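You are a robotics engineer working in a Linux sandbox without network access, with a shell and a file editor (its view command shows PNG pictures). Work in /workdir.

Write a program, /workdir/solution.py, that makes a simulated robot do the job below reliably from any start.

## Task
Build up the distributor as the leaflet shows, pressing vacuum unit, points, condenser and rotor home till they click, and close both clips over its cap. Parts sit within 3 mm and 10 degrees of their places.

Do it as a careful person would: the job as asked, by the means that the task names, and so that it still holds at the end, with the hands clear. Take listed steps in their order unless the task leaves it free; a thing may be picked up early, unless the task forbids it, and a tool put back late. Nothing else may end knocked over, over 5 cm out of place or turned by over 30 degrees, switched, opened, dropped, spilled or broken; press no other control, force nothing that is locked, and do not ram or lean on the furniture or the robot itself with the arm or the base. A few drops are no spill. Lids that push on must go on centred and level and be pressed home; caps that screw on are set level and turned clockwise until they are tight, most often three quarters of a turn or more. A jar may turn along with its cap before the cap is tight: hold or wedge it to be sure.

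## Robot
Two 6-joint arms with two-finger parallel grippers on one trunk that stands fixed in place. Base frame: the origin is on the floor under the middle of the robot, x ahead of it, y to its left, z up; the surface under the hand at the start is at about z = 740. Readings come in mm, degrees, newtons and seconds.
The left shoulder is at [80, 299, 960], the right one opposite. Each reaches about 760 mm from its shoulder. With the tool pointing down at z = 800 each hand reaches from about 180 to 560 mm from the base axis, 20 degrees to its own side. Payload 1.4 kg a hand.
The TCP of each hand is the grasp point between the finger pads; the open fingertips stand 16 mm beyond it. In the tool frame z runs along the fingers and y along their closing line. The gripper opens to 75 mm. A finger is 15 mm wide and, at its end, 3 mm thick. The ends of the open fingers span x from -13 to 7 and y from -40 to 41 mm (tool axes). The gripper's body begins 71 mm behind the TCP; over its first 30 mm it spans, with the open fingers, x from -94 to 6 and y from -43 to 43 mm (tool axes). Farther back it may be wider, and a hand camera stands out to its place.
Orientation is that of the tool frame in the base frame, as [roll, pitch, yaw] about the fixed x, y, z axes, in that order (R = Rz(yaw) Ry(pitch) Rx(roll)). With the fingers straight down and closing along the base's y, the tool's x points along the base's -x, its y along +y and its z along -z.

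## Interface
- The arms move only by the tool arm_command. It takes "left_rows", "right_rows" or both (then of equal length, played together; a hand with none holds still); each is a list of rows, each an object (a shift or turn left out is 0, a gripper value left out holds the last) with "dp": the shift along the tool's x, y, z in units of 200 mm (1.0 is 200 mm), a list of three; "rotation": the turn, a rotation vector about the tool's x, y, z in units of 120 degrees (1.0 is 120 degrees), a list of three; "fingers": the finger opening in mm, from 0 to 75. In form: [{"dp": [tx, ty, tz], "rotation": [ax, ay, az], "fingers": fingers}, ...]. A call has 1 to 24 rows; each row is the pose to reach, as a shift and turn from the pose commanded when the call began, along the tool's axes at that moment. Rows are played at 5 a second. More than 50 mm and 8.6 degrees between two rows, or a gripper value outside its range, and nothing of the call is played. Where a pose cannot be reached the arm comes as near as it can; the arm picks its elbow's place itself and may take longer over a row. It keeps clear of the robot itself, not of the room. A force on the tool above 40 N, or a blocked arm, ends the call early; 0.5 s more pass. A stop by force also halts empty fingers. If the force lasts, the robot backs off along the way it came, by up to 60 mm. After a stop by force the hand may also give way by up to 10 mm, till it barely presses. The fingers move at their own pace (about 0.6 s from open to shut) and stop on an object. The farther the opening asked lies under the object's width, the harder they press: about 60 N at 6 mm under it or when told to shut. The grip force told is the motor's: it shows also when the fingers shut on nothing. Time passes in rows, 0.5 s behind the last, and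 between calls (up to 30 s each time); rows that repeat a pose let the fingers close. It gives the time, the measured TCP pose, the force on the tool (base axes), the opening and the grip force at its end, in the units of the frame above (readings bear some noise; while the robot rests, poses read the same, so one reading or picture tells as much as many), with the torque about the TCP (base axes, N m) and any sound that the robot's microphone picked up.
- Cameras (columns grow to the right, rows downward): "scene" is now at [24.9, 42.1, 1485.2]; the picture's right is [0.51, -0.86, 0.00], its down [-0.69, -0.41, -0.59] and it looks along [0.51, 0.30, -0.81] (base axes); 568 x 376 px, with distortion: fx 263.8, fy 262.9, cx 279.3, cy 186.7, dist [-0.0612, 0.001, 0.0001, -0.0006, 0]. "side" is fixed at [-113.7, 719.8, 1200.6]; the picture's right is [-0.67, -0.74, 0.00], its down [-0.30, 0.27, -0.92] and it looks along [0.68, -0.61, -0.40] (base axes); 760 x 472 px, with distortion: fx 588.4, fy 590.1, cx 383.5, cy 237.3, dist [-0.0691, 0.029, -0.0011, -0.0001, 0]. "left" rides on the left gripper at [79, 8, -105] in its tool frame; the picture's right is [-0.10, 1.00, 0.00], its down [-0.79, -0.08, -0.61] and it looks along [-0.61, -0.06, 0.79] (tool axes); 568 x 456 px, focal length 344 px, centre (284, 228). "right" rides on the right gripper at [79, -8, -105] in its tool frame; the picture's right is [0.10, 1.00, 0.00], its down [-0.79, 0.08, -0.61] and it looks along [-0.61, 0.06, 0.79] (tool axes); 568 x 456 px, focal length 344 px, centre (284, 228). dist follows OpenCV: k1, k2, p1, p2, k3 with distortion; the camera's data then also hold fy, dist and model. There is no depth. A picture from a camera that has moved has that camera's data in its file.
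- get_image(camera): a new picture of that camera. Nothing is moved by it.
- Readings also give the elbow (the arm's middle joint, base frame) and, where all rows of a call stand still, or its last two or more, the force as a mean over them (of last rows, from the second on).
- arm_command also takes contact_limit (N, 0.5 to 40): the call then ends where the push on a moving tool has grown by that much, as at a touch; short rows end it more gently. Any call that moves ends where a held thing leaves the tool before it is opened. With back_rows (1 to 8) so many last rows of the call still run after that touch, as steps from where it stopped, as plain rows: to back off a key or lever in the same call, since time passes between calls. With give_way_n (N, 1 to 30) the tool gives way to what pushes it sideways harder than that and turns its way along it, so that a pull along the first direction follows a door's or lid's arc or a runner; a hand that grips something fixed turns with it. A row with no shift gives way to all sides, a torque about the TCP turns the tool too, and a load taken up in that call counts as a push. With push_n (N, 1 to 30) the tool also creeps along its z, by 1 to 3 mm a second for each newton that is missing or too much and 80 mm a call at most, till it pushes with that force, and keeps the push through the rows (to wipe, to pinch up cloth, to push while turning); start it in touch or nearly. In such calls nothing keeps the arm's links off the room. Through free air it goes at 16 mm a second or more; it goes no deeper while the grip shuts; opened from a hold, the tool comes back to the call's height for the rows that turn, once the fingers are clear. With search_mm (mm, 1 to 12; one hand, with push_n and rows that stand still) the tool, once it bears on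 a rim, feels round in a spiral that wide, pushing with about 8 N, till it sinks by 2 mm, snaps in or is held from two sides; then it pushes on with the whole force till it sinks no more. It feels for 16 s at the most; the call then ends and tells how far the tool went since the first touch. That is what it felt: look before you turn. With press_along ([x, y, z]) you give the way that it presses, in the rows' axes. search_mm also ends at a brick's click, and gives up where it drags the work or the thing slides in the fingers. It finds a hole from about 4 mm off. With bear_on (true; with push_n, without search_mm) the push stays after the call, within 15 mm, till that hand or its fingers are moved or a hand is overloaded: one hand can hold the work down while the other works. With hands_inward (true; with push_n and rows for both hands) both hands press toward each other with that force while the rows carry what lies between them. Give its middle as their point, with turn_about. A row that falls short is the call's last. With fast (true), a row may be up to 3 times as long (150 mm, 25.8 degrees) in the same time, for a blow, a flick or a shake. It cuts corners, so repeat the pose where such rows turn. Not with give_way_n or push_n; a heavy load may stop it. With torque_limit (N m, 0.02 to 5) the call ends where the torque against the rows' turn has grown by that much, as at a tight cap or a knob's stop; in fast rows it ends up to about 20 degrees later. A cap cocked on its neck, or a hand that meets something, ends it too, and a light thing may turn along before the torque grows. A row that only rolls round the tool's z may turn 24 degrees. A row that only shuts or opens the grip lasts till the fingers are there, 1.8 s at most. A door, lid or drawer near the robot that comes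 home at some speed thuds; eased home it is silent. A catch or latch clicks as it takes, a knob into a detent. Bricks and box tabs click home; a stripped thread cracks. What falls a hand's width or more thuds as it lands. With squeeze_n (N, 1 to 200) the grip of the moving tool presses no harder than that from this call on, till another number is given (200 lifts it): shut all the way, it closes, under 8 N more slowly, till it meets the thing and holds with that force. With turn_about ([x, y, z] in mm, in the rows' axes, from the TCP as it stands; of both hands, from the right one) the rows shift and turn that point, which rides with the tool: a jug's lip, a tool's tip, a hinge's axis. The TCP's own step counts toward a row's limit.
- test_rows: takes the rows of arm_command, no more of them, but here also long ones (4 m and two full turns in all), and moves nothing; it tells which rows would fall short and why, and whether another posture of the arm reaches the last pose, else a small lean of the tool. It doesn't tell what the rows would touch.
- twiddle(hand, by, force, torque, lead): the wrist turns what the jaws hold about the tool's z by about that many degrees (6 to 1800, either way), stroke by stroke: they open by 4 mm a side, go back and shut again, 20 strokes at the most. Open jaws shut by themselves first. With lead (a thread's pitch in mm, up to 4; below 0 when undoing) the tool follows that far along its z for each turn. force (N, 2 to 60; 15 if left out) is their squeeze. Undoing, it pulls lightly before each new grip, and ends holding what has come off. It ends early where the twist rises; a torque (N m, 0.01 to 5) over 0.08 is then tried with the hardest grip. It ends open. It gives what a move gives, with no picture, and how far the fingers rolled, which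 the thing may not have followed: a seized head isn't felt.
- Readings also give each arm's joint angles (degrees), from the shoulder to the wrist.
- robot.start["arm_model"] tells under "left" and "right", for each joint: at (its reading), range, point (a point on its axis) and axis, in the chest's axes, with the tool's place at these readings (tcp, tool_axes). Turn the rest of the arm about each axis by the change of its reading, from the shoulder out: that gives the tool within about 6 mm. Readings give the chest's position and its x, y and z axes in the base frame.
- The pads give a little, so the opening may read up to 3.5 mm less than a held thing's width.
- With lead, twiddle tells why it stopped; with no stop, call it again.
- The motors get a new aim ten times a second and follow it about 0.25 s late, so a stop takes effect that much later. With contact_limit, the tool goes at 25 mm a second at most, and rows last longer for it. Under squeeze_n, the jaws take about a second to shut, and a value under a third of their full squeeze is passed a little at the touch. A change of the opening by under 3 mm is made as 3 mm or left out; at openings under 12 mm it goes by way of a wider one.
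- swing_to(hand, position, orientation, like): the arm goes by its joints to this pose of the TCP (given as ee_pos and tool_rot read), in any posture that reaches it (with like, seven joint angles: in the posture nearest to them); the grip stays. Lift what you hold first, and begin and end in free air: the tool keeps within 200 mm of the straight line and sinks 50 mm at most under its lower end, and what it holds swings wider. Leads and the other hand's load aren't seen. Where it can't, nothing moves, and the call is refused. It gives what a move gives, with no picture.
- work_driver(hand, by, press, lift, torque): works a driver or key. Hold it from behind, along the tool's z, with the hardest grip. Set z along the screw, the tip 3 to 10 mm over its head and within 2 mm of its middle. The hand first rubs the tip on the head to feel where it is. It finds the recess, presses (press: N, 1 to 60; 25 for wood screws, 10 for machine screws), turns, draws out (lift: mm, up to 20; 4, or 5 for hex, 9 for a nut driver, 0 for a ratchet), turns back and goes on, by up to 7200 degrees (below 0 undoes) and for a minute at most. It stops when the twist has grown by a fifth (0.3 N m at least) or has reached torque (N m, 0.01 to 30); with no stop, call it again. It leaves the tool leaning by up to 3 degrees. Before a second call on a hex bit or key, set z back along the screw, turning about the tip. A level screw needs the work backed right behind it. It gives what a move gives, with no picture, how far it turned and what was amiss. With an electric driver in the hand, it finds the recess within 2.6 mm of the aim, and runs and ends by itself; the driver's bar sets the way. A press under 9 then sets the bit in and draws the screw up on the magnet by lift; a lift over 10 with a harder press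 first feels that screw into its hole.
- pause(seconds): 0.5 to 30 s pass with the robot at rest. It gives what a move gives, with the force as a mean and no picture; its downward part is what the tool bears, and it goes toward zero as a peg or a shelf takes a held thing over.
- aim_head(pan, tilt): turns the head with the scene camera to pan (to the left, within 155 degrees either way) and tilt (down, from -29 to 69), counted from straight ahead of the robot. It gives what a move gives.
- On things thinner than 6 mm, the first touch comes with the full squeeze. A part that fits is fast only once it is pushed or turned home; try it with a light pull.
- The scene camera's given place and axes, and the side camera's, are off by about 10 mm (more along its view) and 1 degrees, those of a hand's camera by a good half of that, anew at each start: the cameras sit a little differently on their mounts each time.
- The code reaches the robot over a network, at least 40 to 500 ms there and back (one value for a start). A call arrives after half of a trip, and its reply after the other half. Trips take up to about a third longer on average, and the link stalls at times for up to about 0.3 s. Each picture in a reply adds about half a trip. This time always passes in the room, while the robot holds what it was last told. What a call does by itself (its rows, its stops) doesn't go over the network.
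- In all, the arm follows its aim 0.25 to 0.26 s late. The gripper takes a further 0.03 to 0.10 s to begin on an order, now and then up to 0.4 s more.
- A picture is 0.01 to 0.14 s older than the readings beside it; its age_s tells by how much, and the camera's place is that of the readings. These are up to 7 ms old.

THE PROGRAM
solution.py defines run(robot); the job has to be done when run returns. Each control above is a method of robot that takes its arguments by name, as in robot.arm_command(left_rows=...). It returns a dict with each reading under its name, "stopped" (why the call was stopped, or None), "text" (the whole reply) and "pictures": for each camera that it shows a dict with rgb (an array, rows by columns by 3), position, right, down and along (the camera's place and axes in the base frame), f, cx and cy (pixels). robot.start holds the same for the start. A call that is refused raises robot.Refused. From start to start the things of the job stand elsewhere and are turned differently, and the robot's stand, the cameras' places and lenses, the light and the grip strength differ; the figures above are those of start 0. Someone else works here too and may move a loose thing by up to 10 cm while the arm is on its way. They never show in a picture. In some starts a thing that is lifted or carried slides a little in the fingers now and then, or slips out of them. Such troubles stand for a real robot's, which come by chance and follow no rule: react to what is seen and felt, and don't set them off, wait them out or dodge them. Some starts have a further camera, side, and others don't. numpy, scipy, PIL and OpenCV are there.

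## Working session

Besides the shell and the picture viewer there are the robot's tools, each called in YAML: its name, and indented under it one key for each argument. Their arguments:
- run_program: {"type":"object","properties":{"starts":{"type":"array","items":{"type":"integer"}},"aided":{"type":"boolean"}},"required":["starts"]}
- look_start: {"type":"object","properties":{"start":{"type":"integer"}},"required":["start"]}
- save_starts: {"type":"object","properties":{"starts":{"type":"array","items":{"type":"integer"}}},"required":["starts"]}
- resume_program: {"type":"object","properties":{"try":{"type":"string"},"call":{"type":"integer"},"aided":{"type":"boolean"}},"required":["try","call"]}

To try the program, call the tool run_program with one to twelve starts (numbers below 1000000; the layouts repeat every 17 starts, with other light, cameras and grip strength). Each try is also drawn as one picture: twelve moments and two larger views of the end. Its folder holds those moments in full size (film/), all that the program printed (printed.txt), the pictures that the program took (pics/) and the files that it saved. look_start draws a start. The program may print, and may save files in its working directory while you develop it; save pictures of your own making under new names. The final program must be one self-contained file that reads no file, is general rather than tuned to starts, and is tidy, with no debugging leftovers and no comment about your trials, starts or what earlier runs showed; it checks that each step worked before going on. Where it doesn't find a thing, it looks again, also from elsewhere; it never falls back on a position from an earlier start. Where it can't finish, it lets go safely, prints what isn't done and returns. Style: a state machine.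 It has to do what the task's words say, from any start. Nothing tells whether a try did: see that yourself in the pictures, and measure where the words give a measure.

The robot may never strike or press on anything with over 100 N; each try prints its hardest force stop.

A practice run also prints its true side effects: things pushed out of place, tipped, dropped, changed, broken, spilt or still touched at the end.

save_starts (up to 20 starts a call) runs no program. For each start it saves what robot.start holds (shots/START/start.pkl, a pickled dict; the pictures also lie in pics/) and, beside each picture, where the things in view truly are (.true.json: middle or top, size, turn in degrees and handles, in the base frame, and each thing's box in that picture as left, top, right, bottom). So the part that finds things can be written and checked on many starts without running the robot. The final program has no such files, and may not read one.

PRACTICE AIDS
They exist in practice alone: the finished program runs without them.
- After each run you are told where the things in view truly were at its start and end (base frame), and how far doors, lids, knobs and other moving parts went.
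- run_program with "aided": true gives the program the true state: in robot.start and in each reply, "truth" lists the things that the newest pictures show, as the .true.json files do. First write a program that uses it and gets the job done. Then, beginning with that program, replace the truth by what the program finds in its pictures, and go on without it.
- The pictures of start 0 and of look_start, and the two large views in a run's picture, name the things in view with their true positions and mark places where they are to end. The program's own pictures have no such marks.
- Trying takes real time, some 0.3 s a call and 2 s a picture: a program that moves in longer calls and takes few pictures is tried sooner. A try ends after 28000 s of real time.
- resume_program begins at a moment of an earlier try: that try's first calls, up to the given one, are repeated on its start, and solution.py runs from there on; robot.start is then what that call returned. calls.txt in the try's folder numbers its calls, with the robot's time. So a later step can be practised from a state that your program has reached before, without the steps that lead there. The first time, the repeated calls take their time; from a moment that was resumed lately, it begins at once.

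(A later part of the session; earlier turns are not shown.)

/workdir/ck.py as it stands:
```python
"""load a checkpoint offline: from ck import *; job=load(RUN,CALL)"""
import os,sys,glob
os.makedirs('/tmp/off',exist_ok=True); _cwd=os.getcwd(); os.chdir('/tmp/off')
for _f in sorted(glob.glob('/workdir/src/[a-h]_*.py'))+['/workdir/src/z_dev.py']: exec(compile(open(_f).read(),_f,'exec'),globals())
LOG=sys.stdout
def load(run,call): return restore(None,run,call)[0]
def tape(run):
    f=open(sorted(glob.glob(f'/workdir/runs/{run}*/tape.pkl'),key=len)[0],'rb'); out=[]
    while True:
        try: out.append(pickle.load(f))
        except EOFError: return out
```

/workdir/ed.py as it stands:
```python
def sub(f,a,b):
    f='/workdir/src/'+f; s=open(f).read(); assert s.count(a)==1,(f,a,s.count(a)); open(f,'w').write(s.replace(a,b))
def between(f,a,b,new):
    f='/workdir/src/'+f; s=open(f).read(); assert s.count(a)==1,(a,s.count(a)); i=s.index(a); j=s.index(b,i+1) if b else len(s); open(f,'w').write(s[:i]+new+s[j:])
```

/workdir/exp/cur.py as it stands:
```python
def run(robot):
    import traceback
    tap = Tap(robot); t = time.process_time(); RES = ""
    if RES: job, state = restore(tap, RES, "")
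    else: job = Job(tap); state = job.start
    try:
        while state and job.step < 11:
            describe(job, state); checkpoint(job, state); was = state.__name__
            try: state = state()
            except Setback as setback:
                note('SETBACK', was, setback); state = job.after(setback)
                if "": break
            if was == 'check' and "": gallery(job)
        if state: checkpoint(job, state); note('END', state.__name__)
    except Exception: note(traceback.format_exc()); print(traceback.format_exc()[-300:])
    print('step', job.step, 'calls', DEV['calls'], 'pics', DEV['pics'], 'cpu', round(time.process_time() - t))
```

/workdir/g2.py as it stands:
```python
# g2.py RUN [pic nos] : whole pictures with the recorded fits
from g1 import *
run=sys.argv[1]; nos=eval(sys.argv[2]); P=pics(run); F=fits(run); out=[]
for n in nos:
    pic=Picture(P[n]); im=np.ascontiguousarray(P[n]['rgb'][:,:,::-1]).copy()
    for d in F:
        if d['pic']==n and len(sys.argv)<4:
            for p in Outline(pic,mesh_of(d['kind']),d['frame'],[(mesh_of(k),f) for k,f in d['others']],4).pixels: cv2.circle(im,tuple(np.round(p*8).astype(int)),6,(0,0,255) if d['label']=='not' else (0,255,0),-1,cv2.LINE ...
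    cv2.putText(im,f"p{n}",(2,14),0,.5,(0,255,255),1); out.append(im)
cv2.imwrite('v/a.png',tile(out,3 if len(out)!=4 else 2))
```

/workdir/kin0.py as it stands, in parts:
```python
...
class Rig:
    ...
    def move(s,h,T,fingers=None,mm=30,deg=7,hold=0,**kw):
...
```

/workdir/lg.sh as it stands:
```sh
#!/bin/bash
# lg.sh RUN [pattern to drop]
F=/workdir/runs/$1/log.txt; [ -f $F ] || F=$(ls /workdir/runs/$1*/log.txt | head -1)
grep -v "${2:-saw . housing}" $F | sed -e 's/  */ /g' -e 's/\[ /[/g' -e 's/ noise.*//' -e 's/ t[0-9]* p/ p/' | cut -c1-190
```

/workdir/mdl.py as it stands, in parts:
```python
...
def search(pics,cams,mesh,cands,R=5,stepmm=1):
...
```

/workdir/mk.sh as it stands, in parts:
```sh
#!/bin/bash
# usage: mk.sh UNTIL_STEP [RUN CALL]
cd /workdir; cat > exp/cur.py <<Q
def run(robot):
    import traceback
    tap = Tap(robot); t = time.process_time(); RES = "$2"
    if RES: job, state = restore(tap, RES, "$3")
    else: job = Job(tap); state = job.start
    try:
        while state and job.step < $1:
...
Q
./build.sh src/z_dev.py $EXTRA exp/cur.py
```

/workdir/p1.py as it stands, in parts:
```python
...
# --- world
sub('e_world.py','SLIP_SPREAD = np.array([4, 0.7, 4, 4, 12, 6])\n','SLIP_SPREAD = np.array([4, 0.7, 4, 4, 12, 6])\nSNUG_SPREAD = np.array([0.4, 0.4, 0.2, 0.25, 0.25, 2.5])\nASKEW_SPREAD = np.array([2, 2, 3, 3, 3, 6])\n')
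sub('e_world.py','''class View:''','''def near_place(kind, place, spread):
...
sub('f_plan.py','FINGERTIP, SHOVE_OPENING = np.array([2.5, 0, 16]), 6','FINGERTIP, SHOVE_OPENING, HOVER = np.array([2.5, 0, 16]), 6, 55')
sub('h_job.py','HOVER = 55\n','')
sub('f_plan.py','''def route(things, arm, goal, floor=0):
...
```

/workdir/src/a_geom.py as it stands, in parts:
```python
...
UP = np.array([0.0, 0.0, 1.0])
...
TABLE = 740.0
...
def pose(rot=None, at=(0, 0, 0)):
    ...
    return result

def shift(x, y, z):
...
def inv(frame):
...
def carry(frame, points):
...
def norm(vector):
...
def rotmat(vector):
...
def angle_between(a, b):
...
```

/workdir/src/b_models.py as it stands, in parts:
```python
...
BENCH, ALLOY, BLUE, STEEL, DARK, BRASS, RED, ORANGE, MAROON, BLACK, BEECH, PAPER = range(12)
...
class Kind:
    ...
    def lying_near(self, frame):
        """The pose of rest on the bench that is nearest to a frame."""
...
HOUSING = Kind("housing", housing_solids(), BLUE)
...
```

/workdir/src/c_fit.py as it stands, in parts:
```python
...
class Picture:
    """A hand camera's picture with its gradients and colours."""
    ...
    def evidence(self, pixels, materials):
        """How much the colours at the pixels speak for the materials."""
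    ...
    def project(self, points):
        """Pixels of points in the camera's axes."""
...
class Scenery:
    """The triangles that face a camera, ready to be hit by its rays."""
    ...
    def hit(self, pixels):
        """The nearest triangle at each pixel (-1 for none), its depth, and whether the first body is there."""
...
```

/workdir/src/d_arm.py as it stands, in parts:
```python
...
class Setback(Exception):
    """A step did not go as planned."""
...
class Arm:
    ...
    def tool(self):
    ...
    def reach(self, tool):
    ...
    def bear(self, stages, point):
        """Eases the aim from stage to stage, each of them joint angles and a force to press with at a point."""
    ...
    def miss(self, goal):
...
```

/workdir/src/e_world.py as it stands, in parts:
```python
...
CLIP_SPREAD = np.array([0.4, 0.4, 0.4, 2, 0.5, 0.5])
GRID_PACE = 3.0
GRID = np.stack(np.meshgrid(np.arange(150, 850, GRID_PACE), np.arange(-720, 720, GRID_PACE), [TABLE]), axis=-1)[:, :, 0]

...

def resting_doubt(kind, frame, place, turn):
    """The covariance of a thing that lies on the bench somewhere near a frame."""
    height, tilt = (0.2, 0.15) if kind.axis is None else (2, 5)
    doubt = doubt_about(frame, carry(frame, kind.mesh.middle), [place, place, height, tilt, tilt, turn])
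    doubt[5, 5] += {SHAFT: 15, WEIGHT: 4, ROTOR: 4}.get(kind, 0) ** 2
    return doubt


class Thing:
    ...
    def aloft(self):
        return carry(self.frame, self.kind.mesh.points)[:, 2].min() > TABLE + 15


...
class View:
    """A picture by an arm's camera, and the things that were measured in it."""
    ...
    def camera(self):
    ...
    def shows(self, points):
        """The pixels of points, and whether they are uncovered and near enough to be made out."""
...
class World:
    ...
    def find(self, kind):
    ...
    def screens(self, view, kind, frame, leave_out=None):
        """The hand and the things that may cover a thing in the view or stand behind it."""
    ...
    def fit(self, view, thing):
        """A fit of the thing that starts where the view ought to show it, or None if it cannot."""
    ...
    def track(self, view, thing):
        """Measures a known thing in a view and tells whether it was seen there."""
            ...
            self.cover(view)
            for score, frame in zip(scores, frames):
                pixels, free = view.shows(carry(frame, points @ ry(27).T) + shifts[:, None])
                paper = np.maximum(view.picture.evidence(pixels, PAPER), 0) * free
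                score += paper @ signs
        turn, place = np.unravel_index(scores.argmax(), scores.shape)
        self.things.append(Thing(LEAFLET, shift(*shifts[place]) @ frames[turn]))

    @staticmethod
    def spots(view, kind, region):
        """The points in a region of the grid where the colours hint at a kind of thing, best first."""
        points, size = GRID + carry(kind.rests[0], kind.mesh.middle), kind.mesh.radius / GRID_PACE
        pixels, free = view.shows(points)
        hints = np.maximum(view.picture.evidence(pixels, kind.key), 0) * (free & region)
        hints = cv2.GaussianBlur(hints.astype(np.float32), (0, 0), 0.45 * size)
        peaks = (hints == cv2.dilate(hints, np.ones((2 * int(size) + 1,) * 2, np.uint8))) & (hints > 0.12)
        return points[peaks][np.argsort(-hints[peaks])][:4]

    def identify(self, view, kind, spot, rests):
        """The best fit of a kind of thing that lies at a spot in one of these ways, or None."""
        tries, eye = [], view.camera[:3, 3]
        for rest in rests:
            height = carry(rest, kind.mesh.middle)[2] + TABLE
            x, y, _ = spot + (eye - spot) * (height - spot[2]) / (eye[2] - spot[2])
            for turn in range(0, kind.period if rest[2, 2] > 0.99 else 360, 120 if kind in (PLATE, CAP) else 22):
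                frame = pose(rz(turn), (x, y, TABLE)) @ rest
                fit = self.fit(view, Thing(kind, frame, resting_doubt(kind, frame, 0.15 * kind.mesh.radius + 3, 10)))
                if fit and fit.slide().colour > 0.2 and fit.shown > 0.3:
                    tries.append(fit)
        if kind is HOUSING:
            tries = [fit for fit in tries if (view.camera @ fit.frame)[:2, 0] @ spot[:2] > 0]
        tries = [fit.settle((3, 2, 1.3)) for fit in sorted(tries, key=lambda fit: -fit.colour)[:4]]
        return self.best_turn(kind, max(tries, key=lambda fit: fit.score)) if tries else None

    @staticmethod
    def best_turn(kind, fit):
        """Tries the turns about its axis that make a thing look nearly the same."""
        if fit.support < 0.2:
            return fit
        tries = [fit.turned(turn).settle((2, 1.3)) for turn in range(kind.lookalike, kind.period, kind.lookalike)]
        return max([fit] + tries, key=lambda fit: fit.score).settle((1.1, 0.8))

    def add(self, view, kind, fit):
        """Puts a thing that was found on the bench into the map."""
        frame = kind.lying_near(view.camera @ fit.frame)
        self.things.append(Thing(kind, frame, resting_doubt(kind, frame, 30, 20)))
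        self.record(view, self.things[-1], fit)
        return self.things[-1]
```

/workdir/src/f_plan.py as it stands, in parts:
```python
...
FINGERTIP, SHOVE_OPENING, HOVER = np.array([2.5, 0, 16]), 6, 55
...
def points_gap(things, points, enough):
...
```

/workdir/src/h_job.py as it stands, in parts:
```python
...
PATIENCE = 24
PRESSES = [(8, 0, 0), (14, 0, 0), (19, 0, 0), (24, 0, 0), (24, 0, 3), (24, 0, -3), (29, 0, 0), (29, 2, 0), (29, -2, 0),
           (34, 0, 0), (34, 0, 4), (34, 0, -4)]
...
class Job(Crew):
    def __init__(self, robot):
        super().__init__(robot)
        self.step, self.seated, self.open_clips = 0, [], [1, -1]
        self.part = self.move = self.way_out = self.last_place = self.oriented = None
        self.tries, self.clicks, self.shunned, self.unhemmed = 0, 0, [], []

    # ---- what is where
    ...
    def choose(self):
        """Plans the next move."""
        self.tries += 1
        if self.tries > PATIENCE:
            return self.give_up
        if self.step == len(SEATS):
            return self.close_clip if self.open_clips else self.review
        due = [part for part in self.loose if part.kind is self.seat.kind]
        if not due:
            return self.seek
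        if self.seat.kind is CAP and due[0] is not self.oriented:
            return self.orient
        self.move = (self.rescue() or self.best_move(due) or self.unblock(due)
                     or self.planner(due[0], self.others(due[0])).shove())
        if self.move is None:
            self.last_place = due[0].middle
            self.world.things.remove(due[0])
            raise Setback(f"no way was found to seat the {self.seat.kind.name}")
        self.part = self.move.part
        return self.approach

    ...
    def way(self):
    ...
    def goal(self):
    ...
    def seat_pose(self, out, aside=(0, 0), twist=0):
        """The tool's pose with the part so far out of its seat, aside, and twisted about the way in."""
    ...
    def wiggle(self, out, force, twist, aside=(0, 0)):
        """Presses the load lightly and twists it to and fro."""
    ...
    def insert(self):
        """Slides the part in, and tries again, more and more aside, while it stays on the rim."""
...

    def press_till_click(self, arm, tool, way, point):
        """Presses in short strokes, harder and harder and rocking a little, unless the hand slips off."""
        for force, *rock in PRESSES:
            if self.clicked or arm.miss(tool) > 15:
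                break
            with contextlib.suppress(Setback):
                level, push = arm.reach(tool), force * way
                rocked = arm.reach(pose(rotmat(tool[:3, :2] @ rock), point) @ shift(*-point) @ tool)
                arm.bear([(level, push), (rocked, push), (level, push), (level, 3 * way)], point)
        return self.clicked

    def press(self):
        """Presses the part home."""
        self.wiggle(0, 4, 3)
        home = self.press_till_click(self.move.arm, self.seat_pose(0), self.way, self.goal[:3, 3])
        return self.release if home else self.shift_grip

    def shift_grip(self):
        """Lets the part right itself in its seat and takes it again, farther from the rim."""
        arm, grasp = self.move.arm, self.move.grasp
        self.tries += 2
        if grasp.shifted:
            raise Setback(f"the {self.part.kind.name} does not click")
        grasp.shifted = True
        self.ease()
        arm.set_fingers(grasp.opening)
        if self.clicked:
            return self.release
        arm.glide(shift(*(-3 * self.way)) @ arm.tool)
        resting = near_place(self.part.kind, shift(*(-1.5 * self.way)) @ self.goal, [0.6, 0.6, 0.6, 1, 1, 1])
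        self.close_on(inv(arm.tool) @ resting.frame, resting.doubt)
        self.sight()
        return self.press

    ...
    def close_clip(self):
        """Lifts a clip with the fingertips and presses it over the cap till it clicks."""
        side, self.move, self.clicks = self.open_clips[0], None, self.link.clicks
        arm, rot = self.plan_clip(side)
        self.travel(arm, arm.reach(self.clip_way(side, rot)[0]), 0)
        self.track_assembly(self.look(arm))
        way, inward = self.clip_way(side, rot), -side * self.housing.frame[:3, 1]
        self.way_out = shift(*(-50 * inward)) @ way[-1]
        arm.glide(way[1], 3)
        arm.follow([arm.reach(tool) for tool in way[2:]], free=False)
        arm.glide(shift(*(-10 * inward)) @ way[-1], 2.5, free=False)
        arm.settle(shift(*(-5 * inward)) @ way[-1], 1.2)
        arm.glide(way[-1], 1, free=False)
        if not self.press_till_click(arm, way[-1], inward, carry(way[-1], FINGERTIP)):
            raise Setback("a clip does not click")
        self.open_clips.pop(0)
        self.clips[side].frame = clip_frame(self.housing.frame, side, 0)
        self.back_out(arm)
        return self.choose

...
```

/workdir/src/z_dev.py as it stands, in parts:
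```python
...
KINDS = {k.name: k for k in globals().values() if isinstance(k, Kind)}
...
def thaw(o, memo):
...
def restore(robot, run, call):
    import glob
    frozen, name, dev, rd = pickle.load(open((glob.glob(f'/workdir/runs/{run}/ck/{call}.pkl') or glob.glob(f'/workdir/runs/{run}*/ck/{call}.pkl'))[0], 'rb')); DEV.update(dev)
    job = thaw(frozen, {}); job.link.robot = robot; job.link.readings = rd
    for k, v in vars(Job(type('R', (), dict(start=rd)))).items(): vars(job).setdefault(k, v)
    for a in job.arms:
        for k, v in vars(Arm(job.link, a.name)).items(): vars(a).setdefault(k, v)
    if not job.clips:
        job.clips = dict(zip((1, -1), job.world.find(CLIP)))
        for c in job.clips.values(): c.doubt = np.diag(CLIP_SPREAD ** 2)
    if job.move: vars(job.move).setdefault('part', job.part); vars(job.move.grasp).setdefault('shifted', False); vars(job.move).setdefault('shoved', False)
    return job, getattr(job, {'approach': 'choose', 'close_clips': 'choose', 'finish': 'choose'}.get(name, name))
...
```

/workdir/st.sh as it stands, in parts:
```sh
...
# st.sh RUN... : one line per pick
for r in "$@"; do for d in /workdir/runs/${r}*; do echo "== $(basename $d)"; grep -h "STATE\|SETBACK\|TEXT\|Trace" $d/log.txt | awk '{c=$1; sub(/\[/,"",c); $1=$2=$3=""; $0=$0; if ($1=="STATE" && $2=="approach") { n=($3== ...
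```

```bash
cd /workdir && cp -r src src_bak7 && cat > /tmp/e.py <<'E'
import sys; sys.path.insert(0,'/workdir')
from ed import *
sub('h_job.py','''        self.tries, self.clicks, self.shunned, self.unhemmed = 0, 0, [], []
''','''        self.tries, self.clicks, self.presses, self.shunned, self.unhemmed = 0, 0, [], [], []
''')
sub('h_job.py','''        self.tries += 1
        if self.tries > PATIENCE:
            return self.give_up
''','''        self.tries, self.presses = self.tries + 1, list(PRESSES)
        if self.tries > PATIENCE:
            return self.give_up
''')
sub('h_job.py','''    def press_till_click(self, arm, tool, way, point):
        """Presses in short strokes, harder and harder and rocking a little, unless the hand slips off."""
        for force, *rock in PRESSES:
            if self.clicked or arm.miss(tool) > 15:
                break
            with contextlib.suppress(Setback):
                level, push = arm.reach(tool), force * way
                rocked = arm.reach(pose(rotmat(tool[:3, :2] @ rock), point) @ shift(*-point) @ tool)
                arm.bear([(level, push), (rocked, push), (level, push), (level, 3 * way)], point)
        return self.clicked

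    def press(self):
        """Presses the part home."""
        self.wiggle(0, 4, 3)
        home = self.press_till_click(self.move.arm, self.seat_pose(0), self.way, self.goal[:3, 3])
        return self.release if home else self.shift_grip
''','''    def press_till_click(self, arm, tool, way, point, play):
        """Presses in short strokes, harder and harder and rocking a little, while the hand stays in its place."""
        while self.presses and not self.clicked:
            force, *rock = self.presses.pop(0)
            with contextlib.suppress(Setback):
                level, push = arm.reach(tool), force * way
                rocked = arm.reach(pose(rotmat(tool[:3, :2] @ rock), point) @ shift(*-point) @ tool)
                arm.bear([(level, push), (rocked, push), (level, 3 * way)], point)
            if arm.miss(tool) > play:
                break
        return self.clicked

    def press(self):
        """Presses the part home, and lines it up again where a blocked arm has backed off with it."""
        self.wiggle(0, 4, 3)
        if self.press_till_click(self.move.arm, self.seat_pose(0), self.way, self.goal[:3, 3], 9):
            return self.release
        return self.line_up if self.presses else self.shift_grip
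''')
sub('h_job.py','''        if grasp.shifted:
            raise Setback(f"the {self.part.kind.name} does not click")
        grasp.shifted = True
''','''        if grasp.shifted or not self.docked:
            raise Setback(f"the {self.part.kind.name} does not click")
        grasp.shifted, self.presses = True, list(PRESSES)
''')
sub('h_job.py','''carry(way[-1], FINGERTIP)):
            raise Setback("a clip''','''carry(way[-1], FINGERTIP), 15):
            raise Setback("a clip''')
E
python /tmp/e.py && grep -h "push [1-9]" runs/050_*/log.txt | python3 -c "
import sys,re,numpy as np
a=[]
for l in sys.stdin:
    m=re.search(r'miss \[(.*?)\]',l); a.append(np.linalg.norm([float(x) for x in m[1].split()]))
print(np.sort(a)[::-1][:40].round(1), len(a))"; ls runs/050_start103/ck | sort -n | head -20 | tr '\n' ' '; ./st.sh 050_start100
```

```text
[20.1 18.4 17.1 13.3  8.6  7.8  7.8  7.7  7.6  7.5  7.2  7.   6.5  5.9
  5.7  5.7  5.7  5.6  5.6  5.6  5.6  5.6  5.5  5.5  5.5  5.4  5.4  5.3
  5.3  5.3  5.3  5.3  5.3  5.3  5.2  5.2  5.2  5.1  5.1  5.1] 241
0.pkl 30.pkl 35.pkl 46.pkl 50.pkl 56.pkl 61.pkl 65.pkl 68.pkl 72.pkl 74.pkl 75.pkl 79.pkl 81.pkl 82.pkl 84.pkl 86.pkl 88.pkl 97.pkl 99.pkl == 050_start100
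start 
33 shaft l 27/25:
37 vacuum l 22/24:set_down 
55 shaft l 25/25:set_down 
74 vacuum l 24/24:
77 vacuum l 23/24:insert press * 
108 plate l 10/10:STOP <123:  the left arm was stopped: stopped in row 24 (left hand): the held thing left the tool; the commanded pose is now the measured one> seek <154:  the plate was not found> seek <183:  the plate was not found> seek <212:  the plate was not found> give_up 
```

```bash
cd /workdir && ./mk.sh 1 050_start103 56 && ./lg.sh 050_start100 | awk '{c=substr($1,2)+0; if (c>118 && c<160) print}' | head -40; OMP_NUM_THREADS=1 python g2.py 050_start100 "[38,39,40,41,42,43]" x
```

```text
[120 p29] glide [-1. -0.8 -2.9] lag [-0.3 -1.1 -0.2 0.2 0. -0.4]
[122 p30] held plate 0.53 0.75 0.90 vs prior [0.71 -0.09 -0.24 -0.44 -0.27 0.34] open 22.5
[122 p30] STATE convey 
[122 p30] STATE line_up plate left tilt 10/10 w23.2 cost 0.1 final True firm True shoved False from [399.84 512.77 748.97] to [501.82 127.79 814.01]
[123 p30] TEXT stopped in row 24 (left hand): the held thing left the tool; the commanded pose is now the measured one None [] []
[123 p30] SETBACK line_up the left arm was stopped: stopped in row 24 (left hand): the held thing left the tool; the commanded pose is now the measured one
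[123 p30] STATE recover 
[125 p30] STATE choose 
[125 p30] STATE seek 
[128 p31] saw l cap 0.49 0.72 1.00 at [547.04 -202.53 789.72] miss [-1.87 -0.18 0.33 0.13 0.08 -0.18]
[130 p32] saw l cap 0.49 0.58 1.00 at [546.84 -202.81 789.69] miss [-0.63 0.48 -0.4 0.14 0.02 -0.22]
[132 p33] saw l cap 0.51 0.64 1.00 at [546.88 -202.91 789.67] miss [-0.37 0.13 -0.36 0.1 0.02 -0.06]
[138 p36] saw l cap 0.40 0.77 0.41 at [546.74 -202.95 789.69] miss [-0.12 0.32 0.39 0.01 0.04 -0.02]
[140 p37] saw l cap 0.48 0.83 0.50 at [546.73 -203.05 789.68] miss [-0.2 0.41 -0.09 0.07 0.02 -0.11]
[144 p39] saw l cap 0.48 0.82 1.00 at [546.85 -202.91 789.7 ] miss [0.05 -0.95 0.3 0.06 0.09 0.03]
[146 p40] saw l cap 0.51 0.57 1.00 at [546.78 -203.02 789.7 ] miss [0.03 -0.08 -0.31 0.13 0.03 -0.06]
[148 p41] saw l cap 0.44 0.69 0.17 at [546.84 -203.02 789.7 ] miss [-0.26 -0.4 0.53 -0.02 0.05 0.02]
[154 p44] saw l cap 0.47 0.68 0.57 at [546.83 -203.06 789.71] miss [-0.09 -0.04 0.06 -0.01 0.02 -0.04]
[154 p44] SETBACK seek the plate was not found
[154 p44] STATE recover 
[155 p44] STATE choose 
[155 p44] STATE seek 
[157 p45] saw l cap 0.49 0.68 1.00 at [546.84 -203.14 789.7 ] miss [-0.5 0.03 0.24 0.07 0.04 -0. ]
[159 p46] saw l cap 0.50 0.66 1.00 at [546.81 -203.17 789.68] miss [-0.2 0.39 -0.12 0.05 0.01 -0.08]
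```

resume_program:
  try: "050_start103"
  call: 56
  aided: true

```text
start 103: the program ran to its end; ended at 177 s after 15 calls; force stops 0; side effects: none; picture: runs/051_start103/film.png
truly, at the start (base frame, mm): breaker plate middle [619.0, 206.0, 749.0], turned -92.0 degrees; distributor shaft middle [433.0, 30.0, 762.0], turned -88.0 degrees; advance weight middle [599.0, 395.0, 744.0], turned -115.0 degrees; advance weight middle [544.0, 66.0, 744.0], turned 132.0 degrees; distributor cap middle [444.0, -189.0, 790.0], turned -174.0 degrees; vacuum unit middle [321.0, 315.0, 763.0], turned -98.0 degrees; breaker points middle [427.0, 166.0, 747.0], turned -8.0 degrees; condenser middle [465.0, 346.0, 748.0], turned -9.0 degrees; rotor middle [371.0, 137.0, 749.0], turned -162.0 degrees; left spring clip middle [513.0, 256.0, 812.0], turned to 75.0 degrees (shut 0.0, open 75.0); right spring clip middle [513.0, 94.0, 812.0], turned to 75.0 degrees (shut 0.0, open 75.0)
truly, at the end (base frame, mm): breaker plate middle [619.0, 206.0, 749.0], turned -92.0 degrees; distributor shaft middle [433.0, 30.0, 762.0], turned -88.0 degrees; advance weight middle [599.0, 395.0, 744.0], turned -115.0 degrees; advance weight middle [544.0, 66.0, 744.0], turned 132.0 degrees; distributor cap middle [444.0, -189.0, 790.0], turned -174.0 degrees; vacuum unit middle [451.0, 175.0, 794.0], turned -90.0 degrees; breaker points middle [427.0, 166.0, 747.0], turned -8.0 degrees; condenser middle [465.0, 346.0, 748.0], turned -9.0 degrees; rotor middle [371.0, 137.0, 749.0], turned -162.0 degrees; right spring clip middle [513.0, 94.0, 812.0], turned to 75.0 degrees (shut 0.0, open 75.0); left spring clip middle [513.0, 256.0, 812.0], turned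 to 75.0 degrees (shut 0.0, open 75.0); brass thrust washer middle [398.0, -435.0, 744.0], turned -90.0 degrees; distributor leaflet middle [777.0, 175.0, 873.0], turned -90.0 degrees; zinc anode middle [398.0, -510.0, 747.0], turned -90.0 degrees; new propeller middle [523.0, -500.0, 757.0], turned -90.0 degrees
truly, parts that move: left spring clip turns from 0 (shut) to 75 (open) degrees: 75 at the start, 75 to 75 on the way, 75 at the end; right spring clip turns from 0 (shut) to 75 (open) degrees: 75 at the start, 75 to 75 on the way, 75 at the end
step 1 calls 71 pics 18 cpu 1
```

```bash
cd /workdir && ./lg.sh 051_start103 | grep -v "saw\|glide" | head -40
```

```text
[56 p17] STATE press 
[57 p17] wiggle [-2.1 0.3 -0.2] -> [-0.4 1.2 -0.1] F [-5.4 0.9 -0.1]
[57 p17] STATE shift_grip 
[58 p17] push 0 miss [-1. 0.9 -0.4] F [0.2 0.5 -1.2] clicks 0
[62 p18] held vacuum unit 0.40 0.59 1.00 vs prior [1.47 -0.14 1.33 -0.28 -0.96 -0.48] open 44.5
[62 p18] SIGHT miss [-2.89 0.33 -0.96] rot [-0.5 -1.3 0.5] F [0.47 -0.01 -0.08] truth [([449.0, 175.0, 793.0], -90.0, 92)]
[62 p18] STATE press 
[63 p18] wiggle [-2.9 0.3 -1. ] -> [-0.2 0.8 -0.8] F [-5. 1.8 -0.6]
[64 p18] push 8 miss [-0.3 0.8 -0.1] F [-0.4 -0.4 -2.4] clicks 0
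[65 p18] push 14 miss [0.2 2.5 -0.1] F [-2. -1. -0.6] clicks 0
[66 p18] push 19 miss [0.3 2.4 -0. ] F [-2.6 -1. 0.9] clicks 0
[67 p18] TEXT stopped in row 9 (left hand): the arm was blocked; the commanded pose is now the measured one snap [] []
[67 p18] push 24 miss [0.1 1.9 -0.5] F [-1.9 -2. 0.7] clicks 1
[67 p18] STATE release 
[68 p18] push 0 miss [0.7 0.9 -0.8] F [-0.6 -1.5 0.5] clicks 1
[71 p18] STATE check 
[71 p18] END choose
```

View /workdir/v/a.png

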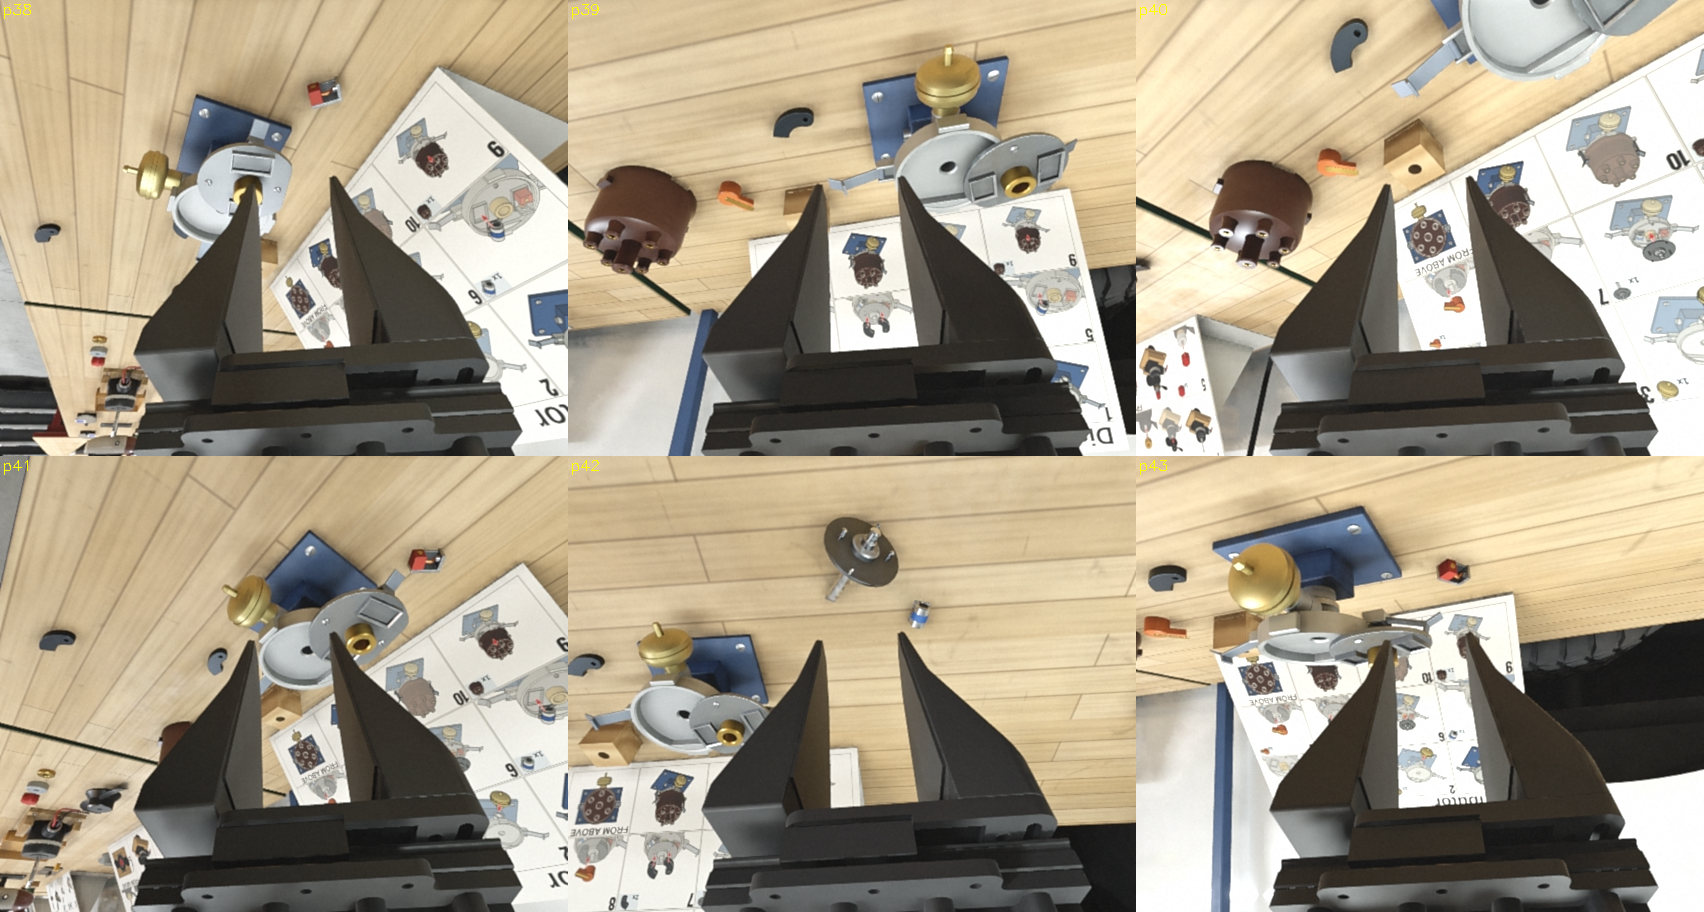

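```bash
cd /workdir && cat > /tmp/e.py <<'E'
import sys; sys.path.insert(0,'/workdir')
from ed import *
sub('z_dev.py','''    job = thaw(frozen, {}); job.link.robot = robot; job.link.readings = rd
''','''    job = thaw(frozen, {}); job.link.robot = robot; job.link.readings = rd; vars(job).setdefault('presses', list(PRESSES))
''')
E
python /tmp/e.py && ./mk.sh 1 050_start103 56
```

```text
(no output)
```

resume_program:
  try: "050_start103"
  call: 56
  aided: true

```text
start 103: the program ran to its end; ended at 196 s after 25 calls; force stops 0; side effects: none; picture: runs/052_start103/film.png
truly, at the start (base frame, mm): breaker plate middle [619.0, 206.0, 749.0], turned -92.0 degrees; distributor shaft middle [433.0, 30.0, 762.0], turned -88.0 degrees; advance weight middle [599.0, 395.0, 744.0], turned -115.0 degrees; advance weight middle [544.0, 66.0, 744.0], turned 132.0 degrees; distributor cap middle [444.0, -189.0, 790.0], turned -174.0 degrees; vacuum unit middle [321.0, 315.0, 763.0], turned -98.0 degrees; breaker points middle [427.0, 166.0, 747.0], turned -8.0 degrees; condenser middle [465.0, 346.0, 748.0], turned -9.0 degrees; rotor middle [371.0, 137.0, 749.0], turned -162.0 degrees; left spring clip middle [513.0, 256.0, 812.0], turned to 75.0 degrees (shut 0.0, open 75.0); right spring clip middle [513.0, 94.0, 812.0], turned to 75.0 degrees (shut 0.0, open 75.0)
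truly, at the end (base frame, mm): breaker plate middle [619.0, 206.0, 749.0], turned -92.0 degrees; distributor shaft middle [433.0, 30.0, 762.0], turned -88.0 degrees; advance weight middle [599.0, 395.0, 744.0], turned -115.0 degrees; advance weight middle [544.0, 66.0, 744.0], turned 132.0 degrees; distributor cap middle [444.0, -189.0, 790.0], turned -174.0 degrees; vacuum unit middle [451.0, 175.0, 794.0], turned -90.0 degrees; breaker points middle [427.0, 166.0, 747.0], turned -8.0 degrees; condenser middle [465.0, 346.0, 748.0], turned -9.0 degrees; rotor middle [371.0, 137.0, 749.0], turned -162.0 degrees; right spring clip middle [513.0, 94.0, 812.0], turned to 75.0 degrees (shut 0.0, open 75.0); left spring clip middle [513.0, 256.0, 812.0], turned to 75.0 degrees (shut 0.0, open 75.0); brass thrust washer middle [398.0, -435.0, 744.0], turned -90.0 degrees; distributor leaflet middle [777.0, 175.0, 873.0], turned -90.0 degrees; zinc anode middle [398.0, -510.0, 747.0], turned -90.0 degrees; new propeller middle [523.0, -500.0, 757.0], turned -90.0 degrees
truly, parts that move: left spring clip turns from 0 (shut) to 75 (open) degrees: 75 at the start, 75 to 75 on the way, 75 at the end; right spring clip turns from 0 (shut) to 75 (open) degrees: 75 at the start, 75 to 75 on the way, 75 at the end
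step 1 calls 81 pics 20 cpu 1
```

```bash
cd /workdir && ./lg.sh 052_start103 | grep -v "saw\|glide" | head -40
```

```text
[56 p17] STATE press 
[57 p17] wiggle [-2.1 0.3 -0.2] -> [-0.4 1.2 -0.1] F [-5.4 0.9 -0.1]
[58 p17] push 8 miss [-0.7 0.5 0.8] F [-1.5 0. -4.6] clicks 0
[59 p17] push 14 miss [-0.2 1.8 0.7] F [-2. -0.5 -2.2] clicks 0
[60 p17] push 19 miss [-0.1 2.1 0.6] F [-1.2 -1.2 -1.3] clicks 0
[61 p17] TEXT stopped in row 10 (left hand): the arm was blocked; the commanded pose is now the measured one None [] []
[61 p17] push 24 miss [-16.9 3.9 -0.8] F [-2.4 0.1 -0.3] clicks 0
[61 p17] STATE line_up vacuum unit left tilt 18/18 w45.6 cost 2.0 final True firm True shoved False from [324.23 315.79 762.25] to [487.67 176.15 794.08]
[64 p18] held vacuum unit 0.41 0.74 1.00 vs prior [-0.13 -0.26 -0.13 -0.96 -1.13 0.07] open 44.4
[64 p18] SIGHT miss [-37.41 0.49 -0.04] rot [0.5 -0.7 -0.1] F [2.2 0.1 -1.7] truth [([415.0, 175.0, 794.0], -90.0, 91)]
[66 p19] held vacuum unit 0.41 0.69 1.00 vs prior [-0.36 -0.22 0.14 -0.32 -1.13 -0.09] open 44.4
[66 p19] SIGHT miss [-19.72 0.12 0.63] rot [-1. -0.2 0.2] F [-2.4 1.1 -0.7] truth [([432.0, 175.0, 795.0], -90.0, 91)]
[66 p19] STATE insert 
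[73 p19] wiggle [-6.1 0.4 -1.3] -> [-1.5 0.1 -0.1] F [0. -0.2 -1.9]
[74 p20] held vacuum unit 0.40 0.61 1.00 vs prior [-0.08 -0.22 0.02 -1.13 -0.96 -0.03] open 44.4
[74 p20] SIGHT miss [-2.15 0.41 -0.63] rot [0.3 -0.9 0.5] F [0. -0.2 -1.9] truth [([450.0, 175.0, 794.0], -90.0, 92)]
[75 p20] STATE press 
[76 p20] wiggle [-2. 0.1 -1. ] -> [-0.5 1.2 -1. ] F [-5.3 1.3 -0.8]
[77 p20] TEXT stopped in row 10 (left hand): the arm was blocked; the commanded pose is now the measured one snap [] []
[77 p20] push 24 miss [-0.3 1.6 -0.7] F [-1.7 -0.5 -5.2] clicks 1
[77 p20] STATE release 
[78 p20] push 0 miss [0.5 0.9 -0.7] F [0.5 0.2 -0.3] clicks 1
[81 p20] STATE check 
[81 p20] END choose
```

```bash
cd /workdir && cat > /tmp/e.py <<'E'
import sys; sys.path.insert(0,'/workdir')
from ed import *
sub('e_world.py','''GRID_PACE = 3.0
''','''LEDGES = (8, 80, 108)
GRID_PACE = 3.0
''')
sub('e_world.py','''def resting_doubt(kind, frame, place, turn):
    """The covariance of a thing that lies on the bench somewhere near a frame."""
    height, tilt = (0.2, 0.15) if kind.axis is None else (2, 5)
''','''def off_bench(kind, frame):
    return carry(frame, kind.mesh.points)[:, 2].min() > TABLE + 5.5


def resting_doubt(kind, frame, place, turn):
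    """The covariance of a thing that lies somewhere near a frame, on the bench or on other things."""
    height, tilt = (6, 10) if off_bench(kind, frame) else (0.2, 0.15) if kind.axis is None else (2, 5)
''')
sub('e_world.py','''        return carry(self.frame, self.kind.mesh.points)[:, 2].min() > TABLE + 15
''','''        return off_bench(self.kind, self.frame)
''')
sub('e_world.py','''    @staticmethod
    def spots(view, kind, region):
        """The points in a region of the grid where the colours hint at a kind of thing, best first."""
        points, size = GRID + carry(kind.rests[0], kind.mesh.middle), kind.mesh.radius / GRID_PACE
        pixels, free = view.shows(points)
        hints = np.maximum(view.picture.evidence(pixels, kind.key), 0) * (free & region)
        hints = cv2.GaussianBlur(hints.astype(np.float32), (0, 0), 0.45 * size)
        peaks = (hints == cv2.dilate(hints, np.ones((2 * int(size) + 1,) * 2, np.uint8))) & (hints > 0.12)
        return points[peaks][np.argsort(-hints[peaks])][:4]

    def identify(self, view, kind, spot, rests):
        """The best fit of a kind of thing that lies at a spot in one of these ways, or None."""
        tries, eye = [], view.camera[:3, 3]
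        for rest in rests:
            height = carry(rest, kind.mesh.middle)[2] + TABLE
''','''    @staticmethod
    def peaks(points, hints, kind):
        """The points of the grid round which the hints at a kind of thing are densest, best first."""
        size = kind.mesh.radius / GRID_PACE
        hints = cv2.GaussianBlur(np.maximum(hints, 0).astype(np.float32), (0, 0), 0.45 * size)
        peaks = (hints == cv2.dilate(hints, np.ones((2 * int(size) + 1,) * 2, np.uint8))) & (hints > 0.12)
        return points[peaks][np.argsort(-hints[peaks])][:4]

    def spots(self, view, kind, region):
        """The points in a region of the bare bench where the colours hint at a kind of thing."""
        points = GRID + carry(kind.rests[0], kind.mesh.middle)
        pixels, free = view.shows(points)
        return self.peaks(points, view.picture.evidence(pixels, kind.key) * (free & region), kind)

    def perched(self, view, kind):
        """The fits of a thing that has fallen onto the housing, where the colours suit it better than what is known."""
        housing, picture, fits = self.find(HOUSING)[0], view.picture, []
        scenery = Scenery(picture, self.screens(view, HOUSING, housing.frame))
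        near, hints = np.linalg.norm(GRID - housing.frame[:3, 3], axis=2) < 100, np.zeros(GRID.shape[:2])
        for level in LEDGES:
            points = GRID + carry(kind.rests[0], kind.mesh.middle) + level * UP
            pixels = picture.project(carry(inv(view.camera), points[near]))
            known = np.maximum(scenery.material[scenery.hit(pixels)[0]], BENCH)
            own = picture.evidence(pixels[:, None], np.unique(kind.mesh.material)).max(axis=1)
            hints[near] = np.minimum(own, own - picture.evidence(pixels, known))
            rests = [shift(0, 0, level) @ rest for rest in kind.rests]
            fits += [self.identify(view, kind, spot, rests) for spot in self.peaks(points, hints, kind)]
        return fits

    def identify(self, view, kind, spot, rests):
        """The best fit of a kind of thing that lies at a spot in one of these ways, or None."""
        tries, eye = [], view.camera[:3, 3]
        for rest in rests:
            height = carry(rest, kind.mesh.middle)[2] + TABLE
''')
sub('e_world.py','''        """Puts a thing that was found on the bench into the map."""
        frame = kind.lying_near(view.camera @ fit.frame)
''','''        """Puts a thing that was found into the map."""
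        frame = view.camera @ fit.frame
        frame = frame if off_bench(kind, frame) else kind.lying_near(frame)
''')
E
python /tmp/e.py; cat g1.py; cat > t60.py <<'E'
# offline: perched search on the pictures of a run. t60.py RUN CKCALL KIND pics
from ck import *
import time
run, call, kind, nos = sys.argv[1], sys.argv[2], KINDS[sys.argv[3]], eval(sys.argv[4])
job=load(run,call); T=tape(run); n=0; rd=None; out=[]
first=int(os.environ.get('P0',0))
for name,k,r in T:
    if name=='get_image':
        n+=1
        if n+first in nos:
            job.link.readings=rd; arm=job.arms[k['camera']=='right']; v=View(arm,Picture(r['pictures'][k['camera']])); t=time.time()
            job.world.track(v,job.housing)
            fits=[f for f in job.world.perched(v,kind) if f]
            print('pic',n+first,f'{time.time()-t:.1f}s', [(t_['centre'],t_.get('yaw'),t_.get('tilt')) for t_ in r.get('truth',[]) if kind.name.split()[0] in t_['name']])
            for f in sorted(fits,key=lambda f:-f.score)[:4]:
                F=v.camera@f.frame; print('   ',f'{f.score:.2f} {f.support:.2f} {f.colour:.2f} {f.shown:.2f}',f.convincing,carry(inv(job.housing.frame)@F,kind.mesh.middle).round(1),round(angle_between(F[:3,2],UP)), round(points_gap(job.world.things,carry(F,kind.cloud),30),1))
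    else: rd=r
E
OMP_NUM_THREADS=1 python t60.py 050_start100 125 plate "range(31,45)" | grep -v saw
```

```text
# g1.py RUN kind [from to] [size] [outline]: large crops of the recorded fits
import sys,pickle,glob
from ck import *
os.chdir('/workdir')
from viz import tile
def fits(run):
    f=open(sorted(glob.glob(f'/workdir/runs/{run}*/fits.pkl'),key=len)[0],'rb'); out=[]
    while True:
        try: out.append(pickle.load(f))
        except EOFError: return out
def pics(run):
    T=tape(run); ims=[r['pictures'][k['camera']] for n,k,r in T if n=='get_image']
    F=fits(run); first=None
    import re
    L=open(sorted(glob.glob(f'/workdir/runs/{run}*/log.txt'),key=len)[0]).readline(); first=int(re.search(r' p(\d+)\]',L).group(1))
    return {first+1+i:p for i,p in enumerate(ims)}
def mesh_of(n): return KINDS[n].mesh if isinstance(n,str) else hand_mesh(n)
def big(d,P,size=400,margin=1.5,outline=True):
    pic=Picture(P[d['pic']]); m=mesh_of(d['kind']); u=pic.project(carry(d['frame'],m.points)); c=(u.min(0)+u.max(0))/2; h=(u.max(0)-u.min(0)).max()/2*margin+4; z=size/(2*h)
    M=np.array([[-z,0,size/2+z*c[0]],[0,-z,size/2+z*c[1]]]); im=cv2.warpAffine(np.ascontiguousarray(pic.raw[:,:,::-1]),M,(size,size),flags=cv2.INTER_CUBIC)
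    if outline:
        for p in Outline(pic,m,d['frame'],[(mesh_of(n),f) for n,f in d['others']],2).pixels: cv2.circle(im,tuple(np.round((M@[*p,1])*8).astype(int)),6,(0,255,0),-1,cv2.LINE_AA,3)
    cv2.putText(im,f"p{d['pic']}",(2,14),0,.5,(0,0,0),3); cv2.putText(im,f"p{d['pic']}",(2,14),0,.5,(0,255,255),1)
    return im
if __name__=='__main__':
    run,kind=sys.argv[1:3]; nos=eval(sys.argv[3]); size=int(sys.argv[4]); ol=int(sys.argv[5]); P=pics(run)
    ds={d['pic']:d for d in fits(run) if d['kind']==kind and d['pic'] in nos}
    cv2.imwrite('v/a.png',tile([big(d,P,size,float(sys.argv[6]) if len(sys.argv)>6 else 1.5,ol) for d in ds.values()],max(1,1500//size)))
def readings(run):
    import re
    first=int(re.search(r' p(\d+)\]',open(sorted(glob.glob(f'/workdir/runs/{run}*/log.txt'),key=len)[0]).readline()).group(1)); out={}
    for n,k,r in tape(run):
        if n=='get_image': first+=1; out[first]=(last,k['camera'])
        elif 'left_tool_rot' in r: last=r
    return out
pic 31 1.4s [([516.0, 175.0, 833.0], -78.0, 2)]
    0.91 0.54 0.74 0.96 True [ 5.  50.3 89.6] 2 0.6
    0.62 0.36 0.51 0.61 False [70.1 52.8 18.7] 18 0.1
    0.41 0.29 0.23 0.46 False [ 49.7 -39.7 121.6] 16 20.5
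    0.27 0.23 0.07 0.47 False [75.5 21.1 82.5] 10 0.4
pic 32 1.6s [([516.0, 175.0, 833.0], -78.0, 2)]
    0.98 0.54 0.87 1.00 True [ 5.  50.2 89.4] 2 0.4
    0.58 0.32 0.51 0.59 False [49.7 54.5 33.5] 8 6.4
    0.45 0.21 0.47 0.69 False [ 74.5   1.8 114.4] 8 20.9
    0.41 0.19 0.44 0.96 False [ 70.7  48.5 120. ] 8 22.2
pic 33 1.7s [([516.0, 175.0, 833.0], -78.0, 2)]
    0.91 0.51 0.81 0.65 False [ 4.9 50.7 89.4] 2 0.3
    0.85 0.44 0.82 0.67 False [ -2.8  50.5 100.5] 5 7.1
    0.75 0.42 0.66 0.43 False [51.  55.2 20.8] 16 0.2
    0.42 0.20 0.43 0.68 False [86.7 -0.  94.9] 17 12.6
pic 34 1.8s [([516.0, 175.0, 833.0], -78.0, 2)]
    0.90 0.53 0.73 0.99 True [ 4.9 50.2 90.6] 1 0.6
    0.77 0.44 0.66 0.99 True [ 0.4 52.2 92.1] 2 0.4
    0.43 0.32 0.21 0.50 False [91.1 26.7 22.6] 7 8.2
    0.33 0.22 0.21 1.00 False [ 15.7 -58.6 127.1] 12 27.0
pic 35 1.1s [([516.0, 175.0, 833.0], -78.0, 2)]
    0.98 0.54 0.87 0.98 True [ 4.6 49.8 89.9] 2 0.6
    0.50 0.28 0.45 0.61 False [47.5 45.4 35.2] 8 0.5
    0.28 0.16 0.24 1.00 False [ 68.9  35.3 111.6] 6 14.7
    0.23 0.20 0.06 0.92 False [ 68.1 -13.6  84.2] 9 0.4
pic 36 1.6s [([516.0, 175.0, 833.0], -78.0, 2)]
    0.93 0.53 0.80 1.00 True [ 3.6 50.6 92. ] 3 0.3
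    0.75 0.43 0.65 0.41 False [12.8 -4.1 23. ] 12 0.1
    0.67 0.31 0.71 1.00 False [  2.9  57.7 104.6] 15 6.3
pic 37 1.2s [([516.0, 175.0, 833.0], -78.0, 2)]
    0.89 0.52 0.75 0.52 False [ 7.3 49.3 87.1] 3 0.2
    0.71 0.41 0.60 0.53 False [60.9 38.4 28.8] 11 5.0
    0.47 0.23 0.48 0.94 False [ 66.  91. 118.] 11 29.3
pic 38 1.3s [([516.0, 175.0, 833.0], -78.0, 2)]
    0.93 0.55 0.76 0.90 True [ 4.2 49.6 90.6] 4 0.4
    0.82 0.45 0.75 0.85 True [  2.7  52.8 100.4] 21 0.4
    0.73 0.46 0.52 0.45 False [38.6 -6.3 19.6] 8 0.3
pic 39 1.2s [([516.0, 175.0, 833.0], -78.0, 2)]
    0.55 0.27 0.57 0.92 False [ 36.2 -80.2 122.3] 3 30
    0.52 0.21 0.62 0.44 False [ 61.6 -26.5  96.5] 6 2.9
    0.33 0.22 0.23 1.00 False [ 52.2  70.1 106.7] 12 19.7
    0.31 0.20 0.20 1.00 False [ 41.7  59.7 118.2] 2 25.5
pic 40 0.6s [([516.0, 175.0, 833.0], -78.0, 2)]
    0.50 0.21 0.58 0.54 False [ 94.3  46.4 111.1] 16 24.2
    0.44 0.18 0.53 0.70 False [108.6  51.2  97.1] 6 28.1
pic 41 1.9s [([516.0, 175.0, 833.0], -78.0, 2)]
    0.87 0.52 0.69 0.91 True [ 3.5 51.1 92. ] 3 0.2
    0.54 0.30 0.49 0.63 False [73.5 25.3 16.7] 10 0.5
    0.45 0.19 0.53 1.00 False [ 58.1  98.2 122.2] 7 30
    0.44 0.27 0.33 0.98 False [ 55.8 -66.  136.4] 7 30
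pic 42 0.7s [([516.0, 175.0, 833.0], -78.0, 2)]
    0.53 0.37 0.33 0.39 False [79.4 10.6 20.4] 13 0.9
    0.29 0.23 0.13 0.97 False [56.2 -3.2 86.9] 13 0.2
pic 43 1.0s [([516.0, 175.0, 833.0], -78.0, 2)]
    0.78 0.40 0.77 0.51 False [52.3 35.4 77.1] 7 0.5
    0.54 0.31 0.46 0.99 False [ 5.9 84.2 81.1] 9 0.1
    0.24 0.24 0.00 1.00 False [-10.2 -60.4  96.3] 2 2.5
pic 44 0.6s [([516.0, 175.0, 833.0], -78.0, 2)]
    0.33 0.19 0.28 0.26 False [ 57.5  48.4 122.5] 10 30
    0.27 0.19 0.15 0.86 False [50.  11.4 82.8] 11 0.5
```

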